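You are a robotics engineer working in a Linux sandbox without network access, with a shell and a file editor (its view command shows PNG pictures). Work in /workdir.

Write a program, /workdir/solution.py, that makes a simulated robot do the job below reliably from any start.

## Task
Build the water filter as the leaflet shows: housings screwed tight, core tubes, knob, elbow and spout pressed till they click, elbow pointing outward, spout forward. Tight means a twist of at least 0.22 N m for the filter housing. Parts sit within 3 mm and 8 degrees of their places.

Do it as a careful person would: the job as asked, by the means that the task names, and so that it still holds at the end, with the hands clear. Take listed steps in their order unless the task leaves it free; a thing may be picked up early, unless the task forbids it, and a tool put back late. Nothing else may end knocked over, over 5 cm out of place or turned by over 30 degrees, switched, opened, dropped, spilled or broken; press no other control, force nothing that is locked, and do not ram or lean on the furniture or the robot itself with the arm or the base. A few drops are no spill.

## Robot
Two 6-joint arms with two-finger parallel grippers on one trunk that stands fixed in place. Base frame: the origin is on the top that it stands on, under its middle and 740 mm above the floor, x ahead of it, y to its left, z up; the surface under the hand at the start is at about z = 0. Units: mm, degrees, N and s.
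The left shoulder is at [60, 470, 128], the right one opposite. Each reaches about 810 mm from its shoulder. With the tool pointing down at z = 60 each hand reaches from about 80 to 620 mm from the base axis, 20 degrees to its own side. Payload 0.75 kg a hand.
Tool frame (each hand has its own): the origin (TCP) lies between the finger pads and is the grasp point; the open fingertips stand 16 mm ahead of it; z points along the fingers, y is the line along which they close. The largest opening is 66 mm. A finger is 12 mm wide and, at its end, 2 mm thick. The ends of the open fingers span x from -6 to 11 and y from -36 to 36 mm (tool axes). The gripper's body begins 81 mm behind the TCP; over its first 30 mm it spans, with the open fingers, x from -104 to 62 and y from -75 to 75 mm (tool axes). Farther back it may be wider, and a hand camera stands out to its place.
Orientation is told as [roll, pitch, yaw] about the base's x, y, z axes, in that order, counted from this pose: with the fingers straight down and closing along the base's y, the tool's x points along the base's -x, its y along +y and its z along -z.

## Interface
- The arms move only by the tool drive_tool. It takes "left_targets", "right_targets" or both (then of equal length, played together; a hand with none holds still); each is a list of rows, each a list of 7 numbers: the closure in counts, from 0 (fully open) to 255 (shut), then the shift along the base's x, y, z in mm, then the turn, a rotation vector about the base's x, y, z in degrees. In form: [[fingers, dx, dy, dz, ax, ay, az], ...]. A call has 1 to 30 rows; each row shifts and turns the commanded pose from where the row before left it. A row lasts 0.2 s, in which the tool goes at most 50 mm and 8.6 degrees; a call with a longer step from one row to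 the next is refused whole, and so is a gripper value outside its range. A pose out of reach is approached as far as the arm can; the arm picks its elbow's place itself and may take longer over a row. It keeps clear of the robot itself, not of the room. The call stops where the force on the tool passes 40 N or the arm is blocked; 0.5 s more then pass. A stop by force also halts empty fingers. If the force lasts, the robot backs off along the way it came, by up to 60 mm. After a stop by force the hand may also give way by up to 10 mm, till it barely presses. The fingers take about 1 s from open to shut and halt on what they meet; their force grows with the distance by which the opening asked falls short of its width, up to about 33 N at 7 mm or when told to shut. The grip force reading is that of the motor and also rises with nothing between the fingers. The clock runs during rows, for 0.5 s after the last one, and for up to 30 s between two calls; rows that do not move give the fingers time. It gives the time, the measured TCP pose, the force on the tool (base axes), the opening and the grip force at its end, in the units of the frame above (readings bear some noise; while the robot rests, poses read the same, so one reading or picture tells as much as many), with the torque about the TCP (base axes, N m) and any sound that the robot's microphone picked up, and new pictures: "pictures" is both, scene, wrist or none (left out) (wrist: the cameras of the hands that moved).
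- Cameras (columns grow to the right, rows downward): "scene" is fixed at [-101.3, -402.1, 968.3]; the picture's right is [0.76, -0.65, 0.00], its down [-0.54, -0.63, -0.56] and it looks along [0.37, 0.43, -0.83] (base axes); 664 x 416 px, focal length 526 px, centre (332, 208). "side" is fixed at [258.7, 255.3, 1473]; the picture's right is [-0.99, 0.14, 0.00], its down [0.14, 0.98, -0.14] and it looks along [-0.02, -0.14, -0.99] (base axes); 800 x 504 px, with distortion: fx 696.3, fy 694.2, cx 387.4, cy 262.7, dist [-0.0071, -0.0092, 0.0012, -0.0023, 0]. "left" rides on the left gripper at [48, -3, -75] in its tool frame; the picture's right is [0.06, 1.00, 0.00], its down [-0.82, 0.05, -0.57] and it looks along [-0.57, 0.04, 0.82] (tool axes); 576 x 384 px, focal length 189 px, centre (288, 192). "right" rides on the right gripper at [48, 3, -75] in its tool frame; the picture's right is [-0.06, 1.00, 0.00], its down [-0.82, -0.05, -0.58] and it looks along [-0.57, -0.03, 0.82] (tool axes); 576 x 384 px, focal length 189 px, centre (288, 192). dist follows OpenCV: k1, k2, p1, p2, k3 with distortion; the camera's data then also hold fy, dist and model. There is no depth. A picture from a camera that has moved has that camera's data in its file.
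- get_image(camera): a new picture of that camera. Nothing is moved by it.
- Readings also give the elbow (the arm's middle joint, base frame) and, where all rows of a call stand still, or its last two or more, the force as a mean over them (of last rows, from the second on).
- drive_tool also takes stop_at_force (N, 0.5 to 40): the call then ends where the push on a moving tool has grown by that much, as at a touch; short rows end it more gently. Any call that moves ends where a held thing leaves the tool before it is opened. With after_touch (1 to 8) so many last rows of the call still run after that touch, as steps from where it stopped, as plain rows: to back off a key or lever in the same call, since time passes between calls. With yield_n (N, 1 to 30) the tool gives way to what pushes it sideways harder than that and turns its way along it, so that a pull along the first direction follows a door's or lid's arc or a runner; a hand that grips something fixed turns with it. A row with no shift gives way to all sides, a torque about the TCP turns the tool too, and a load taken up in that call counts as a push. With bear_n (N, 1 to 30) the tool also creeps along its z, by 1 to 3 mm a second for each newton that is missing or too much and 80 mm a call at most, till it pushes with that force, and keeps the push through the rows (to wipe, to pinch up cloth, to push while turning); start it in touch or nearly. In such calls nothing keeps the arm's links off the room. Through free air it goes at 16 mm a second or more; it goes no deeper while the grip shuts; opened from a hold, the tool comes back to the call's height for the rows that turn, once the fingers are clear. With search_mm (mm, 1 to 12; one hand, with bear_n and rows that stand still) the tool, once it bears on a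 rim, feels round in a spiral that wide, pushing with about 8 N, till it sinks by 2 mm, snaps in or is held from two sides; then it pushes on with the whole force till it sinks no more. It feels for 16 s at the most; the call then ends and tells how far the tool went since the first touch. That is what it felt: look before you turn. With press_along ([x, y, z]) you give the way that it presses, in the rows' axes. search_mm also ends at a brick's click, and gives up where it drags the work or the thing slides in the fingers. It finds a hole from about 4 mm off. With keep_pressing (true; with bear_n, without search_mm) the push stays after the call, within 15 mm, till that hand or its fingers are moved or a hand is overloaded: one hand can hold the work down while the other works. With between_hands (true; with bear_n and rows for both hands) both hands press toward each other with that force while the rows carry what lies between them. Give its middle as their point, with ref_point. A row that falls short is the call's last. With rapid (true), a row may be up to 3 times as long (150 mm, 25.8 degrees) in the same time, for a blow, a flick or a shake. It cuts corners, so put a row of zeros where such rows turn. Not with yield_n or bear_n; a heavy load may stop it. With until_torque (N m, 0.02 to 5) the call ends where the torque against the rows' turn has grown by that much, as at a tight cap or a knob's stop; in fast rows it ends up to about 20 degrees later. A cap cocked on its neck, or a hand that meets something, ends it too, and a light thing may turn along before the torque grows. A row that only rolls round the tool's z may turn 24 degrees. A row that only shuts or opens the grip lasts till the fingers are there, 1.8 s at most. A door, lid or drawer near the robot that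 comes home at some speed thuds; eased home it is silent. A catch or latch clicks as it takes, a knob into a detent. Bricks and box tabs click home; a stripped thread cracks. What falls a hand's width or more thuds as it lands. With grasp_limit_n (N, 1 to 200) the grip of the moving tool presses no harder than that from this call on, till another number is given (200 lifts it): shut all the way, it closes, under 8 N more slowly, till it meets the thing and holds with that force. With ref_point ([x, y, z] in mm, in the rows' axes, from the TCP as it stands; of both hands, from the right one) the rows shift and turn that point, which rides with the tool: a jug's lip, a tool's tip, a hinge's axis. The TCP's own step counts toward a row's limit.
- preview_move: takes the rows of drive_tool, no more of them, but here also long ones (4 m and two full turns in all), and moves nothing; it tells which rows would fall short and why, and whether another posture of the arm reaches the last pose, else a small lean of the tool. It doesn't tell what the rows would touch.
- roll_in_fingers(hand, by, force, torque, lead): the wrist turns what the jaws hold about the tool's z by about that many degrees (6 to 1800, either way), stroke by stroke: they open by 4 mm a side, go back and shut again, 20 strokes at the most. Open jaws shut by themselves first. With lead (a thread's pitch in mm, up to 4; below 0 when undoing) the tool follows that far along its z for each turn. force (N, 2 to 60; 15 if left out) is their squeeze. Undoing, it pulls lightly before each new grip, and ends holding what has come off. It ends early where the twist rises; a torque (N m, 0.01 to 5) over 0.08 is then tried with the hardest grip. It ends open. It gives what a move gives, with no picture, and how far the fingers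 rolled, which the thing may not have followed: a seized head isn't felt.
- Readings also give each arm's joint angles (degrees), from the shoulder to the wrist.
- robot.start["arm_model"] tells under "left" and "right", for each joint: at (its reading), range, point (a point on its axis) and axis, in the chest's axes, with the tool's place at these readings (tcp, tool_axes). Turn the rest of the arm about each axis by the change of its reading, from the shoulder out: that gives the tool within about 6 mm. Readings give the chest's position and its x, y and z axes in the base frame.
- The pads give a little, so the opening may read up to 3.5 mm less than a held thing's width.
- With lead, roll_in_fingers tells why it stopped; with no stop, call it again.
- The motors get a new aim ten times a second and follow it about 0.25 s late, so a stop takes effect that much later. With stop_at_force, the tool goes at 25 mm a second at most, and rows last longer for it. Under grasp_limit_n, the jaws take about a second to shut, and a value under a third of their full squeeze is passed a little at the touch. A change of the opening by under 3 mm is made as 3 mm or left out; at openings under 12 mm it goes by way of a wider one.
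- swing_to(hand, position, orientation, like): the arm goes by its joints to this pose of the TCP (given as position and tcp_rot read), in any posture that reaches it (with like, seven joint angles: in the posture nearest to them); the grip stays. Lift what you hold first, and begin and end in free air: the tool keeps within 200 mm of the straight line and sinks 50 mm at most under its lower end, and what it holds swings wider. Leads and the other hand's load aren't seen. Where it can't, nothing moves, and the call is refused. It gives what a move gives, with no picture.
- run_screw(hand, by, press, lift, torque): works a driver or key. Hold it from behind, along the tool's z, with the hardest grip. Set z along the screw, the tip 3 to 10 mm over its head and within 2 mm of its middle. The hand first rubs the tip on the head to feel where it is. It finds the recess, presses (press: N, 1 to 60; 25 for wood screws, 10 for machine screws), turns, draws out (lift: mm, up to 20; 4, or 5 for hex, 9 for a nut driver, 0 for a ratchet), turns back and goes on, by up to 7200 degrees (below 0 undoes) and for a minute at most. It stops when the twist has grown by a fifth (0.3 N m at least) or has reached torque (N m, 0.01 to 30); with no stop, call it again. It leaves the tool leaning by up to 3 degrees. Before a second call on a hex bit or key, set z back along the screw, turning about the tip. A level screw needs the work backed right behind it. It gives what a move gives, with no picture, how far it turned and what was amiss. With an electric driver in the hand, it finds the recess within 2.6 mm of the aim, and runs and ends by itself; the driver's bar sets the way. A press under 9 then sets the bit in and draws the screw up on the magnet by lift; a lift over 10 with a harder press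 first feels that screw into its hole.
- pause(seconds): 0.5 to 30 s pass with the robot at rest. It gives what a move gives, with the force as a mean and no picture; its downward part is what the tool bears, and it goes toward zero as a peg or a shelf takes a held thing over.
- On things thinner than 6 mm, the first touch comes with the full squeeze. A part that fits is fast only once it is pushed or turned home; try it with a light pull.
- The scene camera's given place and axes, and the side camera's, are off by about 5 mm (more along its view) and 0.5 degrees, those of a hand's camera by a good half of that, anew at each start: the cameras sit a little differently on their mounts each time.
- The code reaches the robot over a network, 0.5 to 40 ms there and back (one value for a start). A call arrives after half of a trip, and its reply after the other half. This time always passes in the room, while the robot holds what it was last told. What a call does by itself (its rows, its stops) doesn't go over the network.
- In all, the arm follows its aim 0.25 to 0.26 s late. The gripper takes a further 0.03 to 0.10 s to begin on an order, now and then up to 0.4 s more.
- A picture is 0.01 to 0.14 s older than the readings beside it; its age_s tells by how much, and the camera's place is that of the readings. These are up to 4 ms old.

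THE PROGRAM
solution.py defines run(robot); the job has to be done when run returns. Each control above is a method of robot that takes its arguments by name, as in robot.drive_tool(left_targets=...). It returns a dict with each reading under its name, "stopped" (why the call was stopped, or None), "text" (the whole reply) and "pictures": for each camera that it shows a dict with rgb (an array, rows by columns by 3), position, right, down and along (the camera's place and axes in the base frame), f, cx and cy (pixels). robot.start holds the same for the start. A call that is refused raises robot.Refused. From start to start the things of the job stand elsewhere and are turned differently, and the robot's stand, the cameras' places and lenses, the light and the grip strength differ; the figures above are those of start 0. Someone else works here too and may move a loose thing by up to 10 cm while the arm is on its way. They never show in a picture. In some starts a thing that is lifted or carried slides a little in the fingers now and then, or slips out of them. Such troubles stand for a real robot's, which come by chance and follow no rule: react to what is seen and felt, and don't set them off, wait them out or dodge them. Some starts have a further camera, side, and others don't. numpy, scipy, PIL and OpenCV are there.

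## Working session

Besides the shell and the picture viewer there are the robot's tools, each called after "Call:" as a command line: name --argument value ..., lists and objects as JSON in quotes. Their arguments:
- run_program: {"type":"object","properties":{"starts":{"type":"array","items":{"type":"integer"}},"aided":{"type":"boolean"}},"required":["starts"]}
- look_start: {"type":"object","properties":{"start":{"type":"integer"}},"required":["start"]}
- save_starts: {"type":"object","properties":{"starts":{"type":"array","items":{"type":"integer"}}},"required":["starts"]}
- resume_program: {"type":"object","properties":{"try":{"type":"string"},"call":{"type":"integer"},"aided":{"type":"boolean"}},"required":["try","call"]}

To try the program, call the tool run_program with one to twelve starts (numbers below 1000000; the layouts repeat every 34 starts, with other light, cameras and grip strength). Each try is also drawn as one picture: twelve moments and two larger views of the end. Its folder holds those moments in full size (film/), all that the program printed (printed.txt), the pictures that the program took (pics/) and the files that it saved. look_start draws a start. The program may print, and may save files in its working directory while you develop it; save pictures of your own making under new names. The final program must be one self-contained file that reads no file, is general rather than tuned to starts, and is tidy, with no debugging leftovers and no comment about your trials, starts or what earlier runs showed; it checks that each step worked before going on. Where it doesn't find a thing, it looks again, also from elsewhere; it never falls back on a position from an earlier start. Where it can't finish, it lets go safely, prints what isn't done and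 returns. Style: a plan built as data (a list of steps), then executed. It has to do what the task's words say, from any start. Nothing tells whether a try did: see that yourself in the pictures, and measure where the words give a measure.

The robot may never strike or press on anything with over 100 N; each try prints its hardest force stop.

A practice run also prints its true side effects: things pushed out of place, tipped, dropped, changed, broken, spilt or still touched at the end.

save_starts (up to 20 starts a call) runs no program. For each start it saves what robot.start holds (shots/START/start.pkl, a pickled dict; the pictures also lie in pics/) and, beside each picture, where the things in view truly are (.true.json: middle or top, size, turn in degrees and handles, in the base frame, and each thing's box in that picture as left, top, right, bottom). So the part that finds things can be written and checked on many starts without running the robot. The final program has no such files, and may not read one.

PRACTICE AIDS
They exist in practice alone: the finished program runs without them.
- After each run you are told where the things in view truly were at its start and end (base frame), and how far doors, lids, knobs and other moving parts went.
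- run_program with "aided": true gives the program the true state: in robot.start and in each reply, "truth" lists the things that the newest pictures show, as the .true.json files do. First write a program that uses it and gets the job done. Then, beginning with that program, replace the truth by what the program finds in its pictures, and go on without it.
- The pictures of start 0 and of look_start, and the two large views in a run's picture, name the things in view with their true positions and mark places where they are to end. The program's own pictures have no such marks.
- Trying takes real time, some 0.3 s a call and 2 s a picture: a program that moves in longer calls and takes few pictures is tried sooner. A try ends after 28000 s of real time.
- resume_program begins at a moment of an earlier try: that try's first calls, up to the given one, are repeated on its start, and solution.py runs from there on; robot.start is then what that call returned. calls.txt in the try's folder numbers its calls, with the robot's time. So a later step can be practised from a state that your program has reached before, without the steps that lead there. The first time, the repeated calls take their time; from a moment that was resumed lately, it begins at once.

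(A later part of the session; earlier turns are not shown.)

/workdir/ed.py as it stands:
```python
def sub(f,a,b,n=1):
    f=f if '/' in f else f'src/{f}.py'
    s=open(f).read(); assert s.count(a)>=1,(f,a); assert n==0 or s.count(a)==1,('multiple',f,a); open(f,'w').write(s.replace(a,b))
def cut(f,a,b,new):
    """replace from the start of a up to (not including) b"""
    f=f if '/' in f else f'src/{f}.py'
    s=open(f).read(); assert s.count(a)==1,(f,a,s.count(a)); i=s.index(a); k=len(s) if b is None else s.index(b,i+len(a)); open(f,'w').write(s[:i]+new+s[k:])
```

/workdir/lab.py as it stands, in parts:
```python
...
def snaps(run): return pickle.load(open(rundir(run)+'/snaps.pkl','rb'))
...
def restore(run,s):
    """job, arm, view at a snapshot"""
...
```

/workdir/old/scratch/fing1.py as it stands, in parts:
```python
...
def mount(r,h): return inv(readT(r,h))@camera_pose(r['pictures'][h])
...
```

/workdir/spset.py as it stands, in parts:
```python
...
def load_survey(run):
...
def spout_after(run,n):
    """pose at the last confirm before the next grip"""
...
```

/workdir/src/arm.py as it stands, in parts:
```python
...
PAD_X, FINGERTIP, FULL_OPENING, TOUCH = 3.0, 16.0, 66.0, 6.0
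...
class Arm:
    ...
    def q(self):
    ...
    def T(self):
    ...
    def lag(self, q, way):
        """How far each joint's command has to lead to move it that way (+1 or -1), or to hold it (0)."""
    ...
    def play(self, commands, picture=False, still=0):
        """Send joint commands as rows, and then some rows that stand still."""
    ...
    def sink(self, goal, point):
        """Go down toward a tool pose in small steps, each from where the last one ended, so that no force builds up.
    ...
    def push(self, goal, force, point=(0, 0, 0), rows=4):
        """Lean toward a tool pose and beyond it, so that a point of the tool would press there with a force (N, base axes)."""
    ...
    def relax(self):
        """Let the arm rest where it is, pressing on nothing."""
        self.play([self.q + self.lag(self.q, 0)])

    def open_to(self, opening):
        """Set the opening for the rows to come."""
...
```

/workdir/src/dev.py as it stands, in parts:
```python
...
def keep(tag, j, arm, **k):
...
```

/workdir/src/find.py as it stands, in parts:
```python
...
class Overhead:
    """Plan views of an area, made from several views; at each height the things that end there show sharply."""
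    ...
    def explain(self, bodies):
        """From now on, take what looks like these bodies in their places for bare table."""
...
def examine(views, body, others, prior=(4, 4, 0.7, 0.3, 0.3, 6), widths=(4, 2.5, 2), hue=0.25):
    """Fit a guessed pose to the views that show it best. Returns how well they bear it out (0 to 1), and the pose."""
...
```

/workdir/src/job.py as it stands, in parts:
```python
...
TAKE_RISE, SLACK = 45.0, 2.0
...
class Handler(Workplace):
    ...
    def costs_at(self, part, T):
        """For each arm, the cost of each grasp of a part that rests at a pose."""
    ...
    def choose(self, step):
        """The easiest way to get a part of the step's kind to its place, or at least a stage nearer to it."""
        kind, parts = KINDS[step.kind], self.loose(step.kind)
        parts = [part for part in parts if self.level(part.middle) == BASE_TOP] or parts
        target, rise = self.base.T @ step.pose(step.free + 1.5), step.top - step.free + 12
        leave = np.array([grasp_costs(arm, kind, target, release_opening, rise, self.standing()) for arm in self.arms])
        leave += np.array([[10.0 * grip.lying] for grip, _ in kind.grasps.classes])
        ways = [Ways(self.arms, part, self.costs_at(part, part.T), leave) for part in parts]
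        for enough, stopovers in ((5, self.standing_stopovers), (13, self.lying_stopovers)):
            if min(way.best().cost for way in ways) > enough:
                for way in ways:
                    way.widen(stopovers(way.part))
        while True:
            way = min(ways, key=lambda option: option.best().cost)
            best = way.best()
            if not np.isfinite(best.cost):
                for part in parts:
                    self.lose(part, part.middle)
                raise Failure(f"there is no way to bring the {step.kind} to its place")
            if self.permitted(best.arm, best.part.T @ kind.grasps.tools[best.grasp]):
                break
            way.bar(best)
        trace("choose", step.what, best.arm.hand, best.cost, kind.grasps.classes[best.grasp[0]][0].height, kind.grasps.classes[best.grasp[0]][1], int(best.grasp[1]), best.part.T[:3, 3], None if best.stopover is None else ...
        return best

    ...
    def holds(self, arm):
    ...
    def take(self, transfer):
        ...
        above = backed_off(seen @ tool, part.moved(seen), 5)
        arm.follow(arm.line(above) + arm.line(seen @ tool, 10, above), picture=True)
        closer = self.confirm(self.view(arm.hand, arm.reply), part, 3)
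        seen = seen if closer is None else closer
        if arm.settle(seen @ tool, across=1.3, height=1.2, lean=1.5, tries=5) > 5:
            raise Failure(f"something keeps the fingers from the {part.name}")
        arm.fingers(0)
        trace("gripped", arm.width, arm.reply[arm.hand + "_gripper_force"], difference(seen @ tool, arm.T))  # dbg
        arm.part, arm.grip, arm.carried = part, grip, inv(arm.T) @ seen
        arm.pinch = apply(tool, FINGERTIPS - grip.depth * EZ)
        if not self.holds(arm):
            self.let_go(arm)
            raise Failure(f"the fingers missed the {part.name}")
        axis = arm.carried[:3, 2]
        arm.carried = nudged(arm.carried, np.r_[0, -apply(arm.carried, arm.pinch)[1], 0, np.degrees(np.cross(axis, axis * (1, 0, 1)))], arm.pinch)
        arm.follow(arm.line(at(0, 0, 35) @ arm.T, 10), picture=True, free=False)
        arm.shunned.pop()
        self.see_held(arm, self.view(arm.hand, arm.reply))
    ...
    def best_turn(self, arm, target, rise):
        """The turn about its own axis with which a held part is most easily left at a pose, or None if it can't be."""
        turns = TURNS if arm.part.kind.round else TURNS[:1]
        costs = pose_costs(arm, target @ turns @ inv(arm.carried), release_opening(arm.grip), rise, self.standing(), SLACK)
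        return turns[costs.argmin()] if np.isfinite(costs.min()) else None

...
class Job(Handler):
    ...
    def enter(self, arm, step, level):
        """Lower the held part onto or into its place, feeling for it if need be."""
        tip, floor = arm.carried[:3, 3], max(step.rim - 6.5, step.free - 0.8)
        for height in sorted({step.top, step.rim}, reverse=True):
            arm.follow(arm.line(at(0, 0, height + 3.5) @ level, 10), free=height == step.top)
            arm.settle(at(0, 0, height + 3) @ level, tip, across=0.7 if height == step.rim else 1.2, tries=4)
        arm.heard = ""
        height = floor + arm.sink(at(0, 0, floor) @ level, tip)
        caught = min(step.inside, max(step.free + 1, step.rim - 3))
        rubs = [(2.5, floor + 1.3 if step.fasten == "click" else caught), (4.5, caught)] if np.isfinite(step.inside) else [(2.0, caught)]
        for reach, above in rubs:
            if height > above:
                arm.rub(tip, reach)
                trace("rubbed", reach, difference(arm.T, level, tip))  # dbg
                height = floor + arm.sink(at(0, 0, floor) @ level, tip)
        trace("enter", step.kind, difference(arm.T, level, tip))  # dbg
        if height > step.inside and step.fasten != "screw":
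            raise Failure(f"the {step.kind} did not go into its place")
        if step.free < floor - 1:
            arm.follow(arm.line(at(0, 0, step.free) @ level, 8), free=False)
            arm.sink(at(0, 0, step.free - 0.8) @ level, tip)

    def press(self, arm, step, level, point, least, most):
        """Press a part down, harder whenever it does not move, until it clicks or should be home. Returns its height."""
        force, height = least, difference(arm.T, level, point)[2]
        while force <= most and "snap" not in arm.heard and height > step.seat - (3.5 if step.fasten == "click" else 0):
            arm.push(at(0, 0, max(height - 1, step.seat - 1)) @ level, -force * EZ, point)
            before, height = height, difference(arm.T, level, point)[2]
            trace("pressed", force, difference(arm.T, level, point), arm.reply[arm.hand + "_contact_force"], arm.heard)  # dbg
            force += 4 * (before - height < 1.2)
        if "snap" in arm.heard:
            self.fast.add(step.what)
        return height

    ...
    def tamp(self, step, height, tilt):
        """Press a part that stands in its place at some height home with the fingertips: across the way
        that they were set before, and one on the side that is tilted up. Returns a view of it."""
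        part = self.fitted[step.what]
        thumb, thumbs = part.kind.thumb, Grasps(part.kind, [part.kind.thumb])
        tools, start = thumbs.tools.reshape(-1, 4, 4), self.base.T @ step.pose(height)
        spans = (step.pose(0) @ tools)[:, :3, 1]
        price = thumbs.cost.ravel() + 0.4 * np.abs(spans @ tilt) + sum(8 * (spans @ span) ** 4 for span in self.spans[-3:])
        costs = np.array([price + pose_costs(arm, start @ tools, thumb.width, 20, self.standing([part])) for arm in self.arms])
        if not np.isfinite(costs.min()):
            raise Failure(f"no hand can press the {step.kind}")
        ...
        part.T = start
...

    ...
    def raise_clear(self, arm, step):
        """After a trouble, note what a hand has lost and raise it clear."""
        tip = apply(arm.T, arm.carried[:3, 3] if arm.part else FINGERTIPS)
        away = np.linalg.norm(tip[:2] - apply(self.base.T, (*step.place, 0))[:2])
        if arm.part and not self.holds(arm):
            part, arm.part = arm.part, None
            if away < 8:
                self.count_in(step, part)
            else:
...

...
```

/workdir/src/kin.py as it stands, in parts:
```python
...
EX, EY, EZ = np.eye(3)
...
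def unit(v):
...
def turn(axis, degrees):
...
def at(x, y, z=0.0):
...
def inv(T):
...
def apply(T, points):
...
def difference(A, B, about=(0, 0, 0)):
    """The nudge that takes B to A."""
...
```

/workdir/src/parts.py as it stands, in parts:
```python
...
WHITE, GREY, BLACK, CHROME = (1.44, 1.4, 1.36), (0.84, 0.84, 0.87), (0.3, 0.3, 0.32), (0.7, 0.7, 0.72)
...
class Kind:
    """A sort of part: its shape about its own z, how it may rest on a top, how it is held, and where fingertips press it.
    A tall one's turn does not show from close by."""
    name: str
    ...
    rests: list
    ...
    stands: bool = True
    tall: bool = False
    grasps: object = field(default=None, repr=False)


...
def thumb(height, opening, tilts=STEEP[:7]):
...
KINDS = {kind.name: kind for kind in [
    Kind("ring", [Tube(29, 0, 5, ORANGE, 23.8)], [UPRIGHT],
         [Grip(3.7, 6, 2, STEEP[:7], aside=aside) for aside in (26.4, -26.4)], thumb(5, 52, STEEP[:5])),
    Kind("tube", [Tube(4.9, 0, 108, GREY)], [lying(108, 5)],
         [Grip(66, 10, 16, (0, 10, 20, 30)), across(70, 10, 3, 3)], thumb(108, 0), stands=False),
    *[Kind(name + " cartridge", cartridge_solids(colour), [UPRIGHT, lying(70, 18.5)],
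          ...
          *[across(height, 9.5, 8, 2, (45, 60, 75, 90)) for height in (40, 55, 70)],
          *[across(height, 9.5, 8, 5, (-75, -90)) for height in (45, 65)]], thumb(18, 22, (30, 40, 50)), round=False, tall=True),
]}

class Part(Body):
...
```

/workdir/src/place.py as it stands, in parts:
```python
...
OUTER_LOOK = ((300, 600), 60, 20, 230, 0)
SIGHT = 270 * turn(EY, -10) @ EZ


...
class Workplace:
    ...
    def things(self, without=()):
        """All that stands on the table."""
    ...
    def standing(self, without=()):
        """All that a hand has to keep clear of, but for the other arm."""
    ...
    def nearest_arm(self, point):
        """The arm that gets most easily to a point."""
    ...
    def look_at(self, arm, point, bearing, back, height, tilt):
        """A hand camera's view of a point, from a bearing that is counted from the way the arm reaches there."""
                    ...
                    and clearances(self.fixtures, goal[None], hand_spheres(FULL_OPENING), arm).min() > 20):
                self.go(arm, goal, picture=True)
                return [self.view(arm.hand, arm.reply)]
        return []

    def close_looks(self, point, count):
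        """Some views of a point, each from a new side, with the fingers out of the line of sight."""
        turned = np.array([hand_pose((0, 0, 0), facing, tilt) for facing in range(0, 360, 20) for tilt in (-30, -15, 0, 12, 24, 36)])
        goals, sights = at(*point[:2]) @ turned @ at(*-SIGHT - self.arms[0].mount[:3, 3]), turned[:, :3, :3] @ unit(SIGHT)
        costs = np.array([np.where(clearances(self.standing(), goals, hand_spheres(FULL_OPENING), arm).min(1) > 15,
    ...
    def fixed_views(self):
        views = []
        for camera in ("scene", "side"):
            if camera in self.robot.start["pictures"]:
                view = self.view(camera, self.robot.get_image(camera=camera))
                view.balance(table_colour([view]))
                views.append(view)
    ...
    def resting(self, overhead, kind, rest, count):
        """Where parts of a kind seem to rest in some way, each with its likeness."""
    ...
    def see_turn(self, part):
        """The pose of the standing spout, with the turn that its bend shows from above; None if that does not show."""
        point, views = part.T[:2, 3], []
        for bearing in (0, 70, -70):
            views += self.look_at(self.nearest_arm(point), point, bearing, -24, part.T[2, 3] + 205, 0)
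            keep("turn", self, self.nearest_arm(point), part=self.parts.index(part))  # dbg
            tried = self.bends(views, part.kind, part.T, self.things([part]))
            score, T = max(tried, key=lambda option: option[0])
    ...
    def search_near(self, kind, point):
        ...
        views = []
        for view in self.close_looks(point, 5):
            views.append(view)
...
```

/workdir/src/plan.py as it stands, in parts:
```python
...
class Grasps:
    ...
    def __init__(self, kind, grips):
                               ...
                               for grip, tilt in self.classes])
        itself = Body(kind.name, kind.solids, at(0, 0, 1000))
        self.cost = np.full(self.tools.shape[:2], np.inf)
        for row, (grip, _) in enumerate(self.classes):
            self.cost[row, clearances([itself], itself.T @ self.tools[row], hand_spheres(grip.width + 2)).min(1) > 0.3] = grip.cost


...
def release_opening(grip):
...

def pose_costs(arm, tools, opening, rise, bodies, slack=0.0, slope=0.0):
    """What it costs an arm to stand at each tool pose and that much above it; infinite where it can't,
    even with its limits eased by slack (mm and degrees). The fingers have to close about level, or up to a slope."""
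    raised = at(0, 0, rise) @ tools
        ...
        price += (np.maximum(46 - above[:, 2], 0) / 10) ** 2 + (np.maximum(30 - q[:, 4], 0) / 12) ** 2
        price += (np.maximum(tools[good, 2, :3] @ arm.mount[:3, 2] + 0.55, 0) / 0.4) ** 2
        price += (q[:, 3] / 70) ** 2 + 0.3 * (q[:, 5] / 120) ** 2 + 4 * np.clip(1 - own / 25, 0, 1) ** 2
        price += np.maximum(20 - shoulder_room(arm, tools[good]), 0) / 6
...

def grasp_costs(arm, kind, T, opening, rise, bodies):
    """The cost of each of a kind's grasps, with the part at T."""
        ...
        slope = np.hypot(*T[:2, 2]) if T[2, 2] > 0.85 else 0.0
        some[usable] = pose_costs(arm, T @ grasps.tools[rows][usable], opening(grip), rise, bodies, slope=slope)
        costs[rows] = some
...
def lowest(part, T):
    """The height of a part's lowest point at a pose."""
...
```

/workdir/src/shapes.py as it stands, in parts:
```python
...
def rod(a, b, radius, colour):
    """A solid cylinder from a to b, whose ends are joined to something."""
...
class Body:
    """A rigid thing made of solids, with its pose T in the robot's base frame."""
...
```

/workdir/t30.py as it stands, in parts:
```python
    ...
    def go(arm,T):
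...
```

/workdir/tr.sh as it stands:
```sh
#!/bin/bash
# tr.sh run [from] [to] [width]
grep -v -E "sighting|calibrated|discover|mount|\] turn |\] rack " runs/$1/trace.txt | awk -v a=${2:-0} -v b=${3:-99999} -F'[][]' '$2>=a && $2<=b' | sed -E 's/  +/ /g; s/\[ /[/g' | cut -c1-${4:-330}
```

```bash
cd /workdir && python - <<'E'
from ed import *
# guard round the spout's mouth
sub('parts','''    A tall one's turn does not show from close by."""''','''    A tall one's turn does not show from close by. Guards are room that the hand leaves free, lest it turn the part."""''')
sub('parts','''    tall: bool = False
''','''    tall: bool = False
    guards: tuple = ()
''')
sub('parts','''for height in (45, 65)]], thumb(18, 22, (30, 40, 50)), round=False, tall=True),''','''for height in (45, 65)]],
         thumb(18, 22, (30, 40, 50)), round=False, tall=True, guards=(rod((46, 0, 92), (46, 0, 112), 17, CHROME),)),''')
sub('plan','''        itself = Body(kind.name, kind.solids, at(0, 0, 1000))
        self.cost = np.full(self.tools.shape[:2], np.inf)
        for row, (grip, _) in enumerate(self.classes):
''','''        self.cost = np.full(self.tools.shape[:2], np.inf)
        for row, (grip, _) in enumerate(self.classes):
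            itself = Body(kind.name, [*kind.solids, *kind.guards * (not grip.lying)], at(0, 0, 1000))
''')
# a stretched arm reads false forces
sub('plan','''def pose_costs(arm, tools, opening, rise, bodies, slack=0.0, slope=0.0):
    """What it costs an arm to stand at each tool pose and that much above it; infinite where it can't,
    even with its limits eased by slack (mm and degrees). The fingers have to close about level, or up to a slope."""''','''def pose_costs(arm, tools, opening, rise, bodies, slack=0.0, slope=0.0, presses=False):
    """What it costs an arm to stand at each tool pose and that much above it; infinite where it can't,
    even with its limits eased by slack (mm and degrees). The fingers have to close about level, or up to a slope.
    An arm that presses should be well bent, as a stretched one reads forces that are not there."""''')
sub('plan','''        price += (np.maximum(tools[good, 2, :3] @ arm.mount[:3, 2] + 0.55, 0) / 0.4) ** 2
''','''        price += (np.maximum(tools[good, 2, :3] @ arm.mount[:3, 2] + 0.55, 0) / 0.4) ** 2 + presses * np.clip(64 - q[:, 2], 0, 15) / 3
''')
sub('plan','def grasp_costs(arm, kind, T, opening, rise, bodies):','def grasp_costs(arm, kind, T, opening, rise, bodies, presses=False):')
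sub('plan','rise, bodies, slope=slope)','rise, bodies, 0, slope, presses)')
sub('job','''        leave = np.array([grasp_costs(arm, kind, target, release_opening, rise, self.standing()) for arm in self.arms])''',
'''        leave = np.array([grasp_costs(arm, kind, target, release_opening, rise, self.standing(), step.fasten == "click") for arm in self.arms])''')
sub('job','''pose_costs(arm, start @ tools, thumb.width, 20, self.standing([part])) for arm in self.arms])''','''pose_costs(arm, start @ tools, thumb.width, 20, self.standing([part]), presses=True) for arm in self.arms])''')
sub('job','''        costs = pose_costs(arm, target @ turns @ inv(arm.carried), release_opening(arm.grip), rise, self.standing(), SLACK)''',
'''        costs = pose_costs(arm, target @ turns @ inv(arm.carried), release_opening(arm.grip), rise, self.standing(), SLACK, presses=True)''')
sub('arm','''        self.play([self.q + self.lag(self.q, 0)])
''','''        with suppress(Interrupted):
            self.play([self.q + self.lag(self.q, 0)])
''')
sub('job','''            arm.push(at(0, 0, max(height - 1, step.seat - 1)) @ level, -force * EZ, point)
''','''            try:
                arm.push(at(0, 0, max(height - 1, step.seat - 1)) @ level, -force * EZ, point)
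            except Interrupted:
                force = np.inf
''')
sub('job','''        arm.heard = ""
        height = floor + arm.sink(at(0, 0, floor) @ level, tip)
        caught''','''        height = floor + arm.sink(at(0, 0, floor) @ level, tip)
        caught''')
sub('job','''        arm.part, arm.grip, arm.carried = part, grip, inv(arm.T) @ seen
''','''        arm.part, arm.grip, arm.carried, arm.heard = part, grip, inv(arm.T) @ seen, ""
''')
sub('job','''        """After a trouble, note what a hand has lost and raise it clear."""''','''        """After a trouble, note what a hand has lost or has to leave in its place, and raise the hand clear."""''')
sub('job','''        if arm.part and not self.holds(arm):
            part, arm.part = arm.part, None
''','''        if arm.part and "snap" in arm.heard and away < 8:
            self.fast.add(step.what)
        if arm.part and (step.what in self.fast or not self.holds(arm)):
            part, arm.part = arm.part, None
''')
sub('job','''            if away < 8:
                self.count_in''','''            if away < 8 or step.what in self.fast:
                self.count_in''')
# looks
sub('place','''SIGHT = 270 * turn(EY, -10) @ EZ
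''','''SIGHT = turn(EY, -10) @ EZ
''')
sub('place','''    def close_looks(self, point, count):''','''    def close_looks(self, point, distance, count):''')
sub('place','''        goals, sights = at(*point[:2]) @ turned @ at(*-SIGHT - self.arms[0].mount[:3, 3]), turned[:, :3, :3] @ unit(SIGHT)''',
'''        goals, sights = at(*point) @ turned @ at(*-distance * SIGHT - self.arms[0].mount[:3, 3]), turned[:, :3, :3] @ SIGHT''')
sub('place','self.close_looks(point, 5)','self.close_looks(point[:2], 270, 5)')
sub('place','''        point, views = part.T[:2, 3], []
        for bearing in (0, 70, -70):
            views += self.look_at(self.nearest_arm(point), point, bearing, -24, part.T[2, 3] + 205, 0)
            keep("turn", self, self.nearest_arm(point), part=self.parts.index(part))  # dbg
''','''        views = []
        for view in self.close_looks(apply(part.T, (15, 0, 115)), 175, 3):
            views.append(view)
            keep("turn", self, view.arm, part=self.parts.index(part))  # dbg
''')
sub('place','''                self.go(arm, goal, picture=True)
                return [self.view(arm.hand, arm.reply)]''','''                arm.open_to(0 if arm.part else FULL_OPENING)
                self.go(arm, goal, picture=True)
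                return [self.view(arm.hand, arm.reply)]''')
E
cat t30.py; ./tr.sh 020_start27 66 125 200 | grep -E "choose|TROUBLE|discover|confirm|stood|leaning|route"; ./tr.sh 020_start3 45 75 200 | grep -E "choose|TROUBLE|discover|confirm|stood|leaning|route"; grep "discover spout" runs/020_start{27,3}/trace.txt | cut -c1-130
```

```text
"""routes offline through a whole planned job"""
exec(open('lab.py').read())
def setq(arm,T):
    R=arm.kin.forward(arm.kin.inverse(T)-arm.offset);arm.reply=dict(arm.reply);arm.reply[arm.hand+'_position']=R[:3,3];arm.reply[arm.hand+'_tcp_rot']=Rotation.from_matrix(R[:3,:3]@TOOL_DOWN).as_euler('xyz',degrees=True)
for s in map(int,sys.argv[1:]):
    j=jobfor(s);j.permitted=lambda a,t:shoulder_room(a,t)>-12;out=[];t0=time.time();rows=[]
    for a in j.arms: setq(a,j.parking(a))
    def go(arm,T):
        for o in j.arms:
            if o is not arm and o in j.busy(): rows.append(len(route(o,j.parking(o),j.obstacles(o))));setq(o,j.parking(o))
        n=len(_T['lines']);p=route(arm,T,j.obstacles(arm));rows.append(len(p));setq(arm,T)
        if _T['lines'][n:]: out.append('<'+_T['lines'][-1][10:]+f' r{len(p)}>')
    for st in PLAN:
        try:
            out.append(st.kind[:3]+':')
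            for n in range(4):
                if not j.loose(st.kind): raise Failure()
                tr=j.choose(st);g,t=tr.part.kind.grasps.classes[tr.grasp[0]];out.append(f"{tr.arm.hand[0]}{tr.cost:.0f}/{t}")
                arm,p=tr.arm,tr.part;tool=p.kind.grasps.tools[tr.grasp];arm.open_to(approach_opening(g));arm.reply[arm.hand+'_width']=g.width
                go(arm,backed_off(p.T@tool,p,24));setq(arm,at(0,0,35)@p.T@tool);arm.part,arm.grip,arm.carried=p,g,inv(tool);arm.closure=255
                if tr.stopover is None:
                    turning=j.fitting_turn(arm,st);go(arm,j.base.T@st.pose(st.top+12)@turning@tool);p.T=j.base.T@st.pose(st.free)@turning
                else:
                    turning=j.best_turn(arm,at(0,0,3)@tr.stopover,45);p.T=tr.stopover@turning;go(arm,at(0,0,20)@p.T@tool);out.append('>' if tr.stopover[2,2]>.9 else '~')
                arm.part=None;arm.open_to(release_opening(g));setq(arm,backed_off(p.T@tool,p,22))
                if tr.stopover is None: break
            tr.part.seat=st.pose(st.seat);tr.part.T=j.base.T@tr.part.seat;out.append(' ')
        except Failure:
            out.append('X ')
            for p in j.loose(st.kind)[:1]: p.seat=st.pose(st.seat);p.T=j.base.T@p.seat
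    print(s,round(time.time()-t0),'rows',sum(rows),max(rows),''.join(out),flush=True)
[66] route 38 20 136 0
[72] stood [-0.06 1.36 1.54 0.36 0.05 -0.01]
[75] confirm knob 0.73 [0.11 -0.26 0.48 0.01 0. 0. ] [0.73 0.73] 
[75] choose knob left 0.05 9.50 0 19 [134.96 -43.79 0. ] None
[77] confirm knob 0.76 [0.24 -1.52 0.79 0.01 -0.01 -0. ] [0.76 0.76] 
[78] confirm knob 0.64 [0.07 -0. 1.21 0. -0. 0. ] [0.64 0.64] 
[93] TROUBLE spout there is no way to bring the spout to its place
[98] choose spout left 21.10 65 -90 6 [674.24 330.08 17.1 ] [-0.7 -0.7 -0.1 170.39 269.33 17.1 ]
[99] confirm spout 0.55 [-0.35 0.04 0.89 0.01 -0.04 -0.53] [0.55 0.55] 
[100] confirm spout 0.60 [-0.1 -0.34 0.38 0.02 -0.3 -0.53] [0.6 0.45] 
[107] stood [0.18 -2.02 2.12 0.01 -0.03 0.3 ]
[110] confirm spout 0.56 [3.7 2.52 -1.13 0.04 0.01 -1.11] [0.56 0.53] 
[110] choose spout left 13.67 55 60 18 [175.03 269.09 17.1 ] [0. 0. 1. 165. 180. 0.]
[111] confirm spout 0.66 [-2.81 -3.44 0.05 0.05 -0.02 -1.02] [0.66 0.46] 
[112] confirm spout 0.60 [0.09 -0.23 0.62 0.03 -0.01 0.95] [0.6 0.6] 
[119] stood [-0.42 -1.06 0.44 -0.42 -0.25 0.2 ]
[122] confirm spout 0.49 [1.66 0.94 -0.7 -0. -0.1 0. ] [0.49 0.49 0.39] 
[123] choose spout right 2.16 11 30 21 [166.23 179.83 0. ] None
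[125] confirm spout 0.68 [-1.74 2.77 -0.05 0.14 0.57 0. ] [0.68 0.68] 
[52] TROUBLE spout there is no way to bring the spout to its place
[57] leaning 0.73 [0.52 0.85 -0.11 418.96 -65.14 17.85]
[57] leaning 0.36 [0.66 -0.64 -0.4 396.78 88.53 50.17]
[57] choose spout left 15.22 40 60 19 [418.96 -65.14 17.85] [0. 0. 1. 135. 195. 0.]
[59] confirm spout 0.70 [-0.87 -1.46 0.96 -0.2 0.3 -0.51] [0.7 0.68] leans
[60] confirm spout 0.65 [-0.09 0.19 0.82 -0.74 0.2 -0.27] [0.65 0.65] leans
[69] stood [1.43 1.75 1.05 0.25 -0.12 -0.21]
[72] confirm spout 0.70 [1.29 1.16 -0.26 -0.11 -0.04 -0. ] [0.7 0.68] 
[74] choose spout right 2.20 11 30 21 [137.8 197.74 0. ] None
runs/020_start27/trace.txt:[28] discover spout [(0.43, 613, 332, 11)] [0.43 0.2  0.19 0.18 0.18 0.15 0.15 0.13]
runs/020_start27/trace.txt:[31] discover spout [(0.62, 619, 338, 8)] [0.62 0.56 0.  ]
runs/020_start27/trace.txt:[98] discover spout [(0.73, 618, 339, 11)] [0.73 0.  ]
runs/020_start3/trace.txt:[28] discover spout [(0.82, 443, -16, 13)] [0.82 0.27 0.2  0.19 0.19 0.18 0.16 0.15]
runs/020_start3/trace.txt:[30] discover spout [(0.63, 443, -14, 11)] [0.63 0.61 0.28 0.24 0.2  0.18 0.13 0.11]
runs/020_start3/trace.txt:[57] discover spout [(0.63, 443, -14, 10)] [0.63 0.59 0.44 0.26 0.25 0.2  0.14 0.13]
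```

```bash
cd /workdir && cat > t66.py <<'E'
"""search_near episodes of new runs: flat vs loose fits"""
exec(open('lab.py').read());exec(open('spset.py').read())
kind=KINDS['spout']
for d in sorted(sum((glob.glob(f'runs/{r}*') for r in sys.argv[1:]),[])):
    run=os.path.basename(d);S=[s for s in snaps(run) if s['tag']=='near' and s['kind']=='spout'];eps=[]
    for s in S:
        if eps and np.allclose(eps[-1][-1]['point'],s['point']): eps[-1].append(s)
        else: eps.append([s])
    for ep in eps:
        V=[restore(run,s)[2] for s in ep];j,arm,_=restore(run,ep[-1]);j.surroundings=load_survey('019_start'+run.split('start')[1])[0].surroundings;pt=ep[0]['point'][:2]
        o=Overhead(V,(pt-200,pt+200));o.explain(j.things()+j.fixtures)
        try: truth=spout_after(run,ep[-1]['n'])
        except StopIteration: truth=None
        out=[]
        for rest in kind.rests[:2]:
            for lk,G in j.resting(o,kind,rest,2):
                for prior in((6,6,.7,.5,.5,8),(6,6,2,2,2,8),(6,6,4,5,5,8)):
                    sc,T=examine(V,Part(kind,G),j.things(),prior);p=Part(kind,T);j.parts.append(p);c=(j.costs_at(p,T)+kind.grasps.cost).min();j.parts.pop()
                    if sc>.35: out.append(f"   lk {lk:.2f} {prior[2]} sc {sc:.2f} low {lowest(p,T):.1f} row {T[2,:3]} cost {c:.1f}"+('' if truth is None else f" err {difference(T,truth,p.centre).round()}"))
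        print(run,[s['n'] for s in ep],None if truth is None else truth[2,:3]);print(*out[:6],sep='\n')
E
timeout 500 python t66.py 020
```

```text
020_start18 [30, 31] [-0.27  0.94 -0.2 ]
   lk 0.53 0.7 sc 0.40 low -1.7 row [ 0.    0.99 -0.12] cost 2.1 err [-0.  0. -6. 13. 10.  4.]
   lk 0.53 2 sc 0.45 low -4.9 row [ 0.    1.   -0.07] cost 2.1 err [ 0.  1. -8. 15.  9.  4.]
   lk 0.53 4 sc 0.45 low -5.9 row [ 0.01  1.   -0.07] cost 2.1 err [ 1.  1. -8. 16.  9.  4.]
020_start27 [30, 31] [-0.06  0.99 -0.1 ]
   lk 0.75 0.7 sc 0.59 low -1.6 row [-0.    0.99 -0.12] cost 5.0 err [ 0. -0.  0. -3. -0.  1.]
   lk 0.75 2 sc 0.50 low -2.2 row [-0.03  0.99 -0.11] cost 5.0 err [ 1. -0. -0. -2.  0.  2.]
   lk 0.75 4 sc 0.50 low -6.9 row [ 0.06  0.98 -0.2 ] cost inf err [ 1. -0. -2. -8. -4.  2.]
020_start27 [97, 98] [-0.06  0.99 -0.1 ]
   lk 0.72 0.7 sc 0.62 low -1.4 row [ 0.    0.99 -0.12] cost 5.0 err [ 0. -0.  0. -3.  0.  0.]
   lk 0.72 2 sc 0.63 low -1.9 row [-0.02  0.99 -0.11] cost 5.0 err [ 0. -0.  0. -2.  0.  0.]
   lk 0.72 4 sc 0.61 low -2.0 row [-0.06  0.99 -0.1 ] cost 5.0 err [ 0. -0.  0.  0. -0.  1.]
020_start3 [29, 30] [-0.31  0.95 -0.12]
   lk 0.67 0.7 sc 0.51 low -1.4 row [ 0.    0.99 -0.12] cost 10.9 err [-2. -3.  2.  9. 15. -2.]
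   lk 0.67 2 sc 0.52 low -2.0 row [ 0.02  0.99 -0.11] cost inf err [-2. -3.  2. 10. 16. -2.]
   lk 0.67 4 sc 0.51 low -2.1 row [ 0.03  0.99 -0.11] cost inf err [-2. -3.  2. 11. 16. -2.]
020_start3 [56, 57] [-0.31  0.95 -0.12]
   lk 0.66 0.7 sc 0.49 low -0.7 row [ 0.    0.99 -0.12] cost 10.4 err [-2. -3.  2.  9. 15. -2.]
   lk 0.66 2 sc 0.50 low -0.9 row [ 0.01  0.99 -0.11] cost inf err [-2. -4.  3. 10. 16. -2.]
   lk 0.66 4 sc 0.50 low -0.9 row [ 0.02  0.99 -0.11] cost inf err [-3. -4.  3. 10. 16. -2.]
   lk 0.39 0.7 sc 0.52 low -1.6 row [ 0.   -0.99 -0.11] cost 7.8 err [  12.   -4.    2.  -84. -138.   19.]
   lk 0.39 2 sc 0.50 low -2.9 row [ 0.01 -1.   -0.08] cost 6.8 err [  12.   -4.    2.  -83. -139.   17.]
   lk 0.39 4 sc 0.52 low -3.1 row [ 0.04 -1.   -0.08] cost 4.7 err [  12.   -4.    2.  -84. -141.   16.]
020_start33 [30, 31, 32] [-0.11  0.98 -0.19]
   lk 0.45 0.7 sc 0.44 low 6.5 row [-0.    0.99 -0.11] cost 3.2 err [-5. -2.  1.  7. -4.  0.]
   lk 0.45 2 sc 0.47 low 4.4 row [-0.01  1.   -0.07] cost 3.4 err [-5. -2.  0.  7. -6.  1.]
   lk 0.45 4 sc 0.47 low 3.3 row [-0.11  0.99 -0.05] cost inf err [-5. -3. -1.  1. -8.  2.]
   lk 0.32 0.7 sc 0.38 low -2.2 row [ 0.   -0.99 -0.12] cost inf err [  -2.  -17.   -8. -169.  -33.   28.]
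   lk 0.32 2 sc 0.42 low -4.3 row [ 0.01 -0.99 -0.12] cost inf err [  -2.  -16.  -10. -169.  -31.   27.]
   lk 0.32 4 sc 0.44 low -4.7 row [ 0.07 -0.99 -0.12] cost inf err [  -3.  -16.  -10. -173.  -32.   28.]
020_start4 [30, 31] [-0.12  0.98 -0.13]
   lk 0.67 0.7 sc 0.73 low 1.5 row [-0.    0.99 -0.13] cost 2.0 err [-1.  0. -0.  7.  0. -0.]
   lk 0.67 2 sc 0.67 low 0.9 row [-0.02  0.99 -0.15] cost 2.1 err [-1. -0.  1.  5.  1. -0.]
   lk 0.67 4 sc 0.69 low -3.3 row [-0.15  0.98 -0.14] cost 2.1 err [-1. -0.  0. -2.  0.  1.]
   lk 0.44 0.7 sc 0.56 low 1.4 row [-0.   -0.99 -0.12] cost 2.0 err [  -0.  -12.   -0. -172.   -1.   22.]
   lk 0.44 2 sc 0.52 low 2.6 row [-0.01 -0.99 -0.12] cost 2.0 err [  -0.  -13.    1. -171.   -1.   22.]
   lk 0.44 4 sc 0.52 low 2.6 row [-0.03 -0.99 -0.12] cost 2.0 err [  -0.  -13.    1. -170.   -1.   22.]
020_start9 [30, 31] None
   lk 0.68 0.7 sc 0.54 low 0.3 row [ 0.    0.99 -0.12] cost 2.5
   lk 0.68 2 sc 0.56 low 0.4 row [ 0.01  0.99 -0.1 ] cost 2.5
   lk 0.68 4 sc 0.56 low 0.7 row [ 0.02  0.99 -0.11] cost 2.5
   lk 0.45 0.7 sc 0.45 low 0.6 row [-0.   -0.99 -0.12] cost 2.5
   lk 0.45 2 sc 0.44 low 1.2 row [-0.01 -0.99 -0.13] cost 2.5
   lk 0.45 4 sc 0.44 low 1.6 row [ 0.02 -0.99 -0.13] cost 2.5
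```

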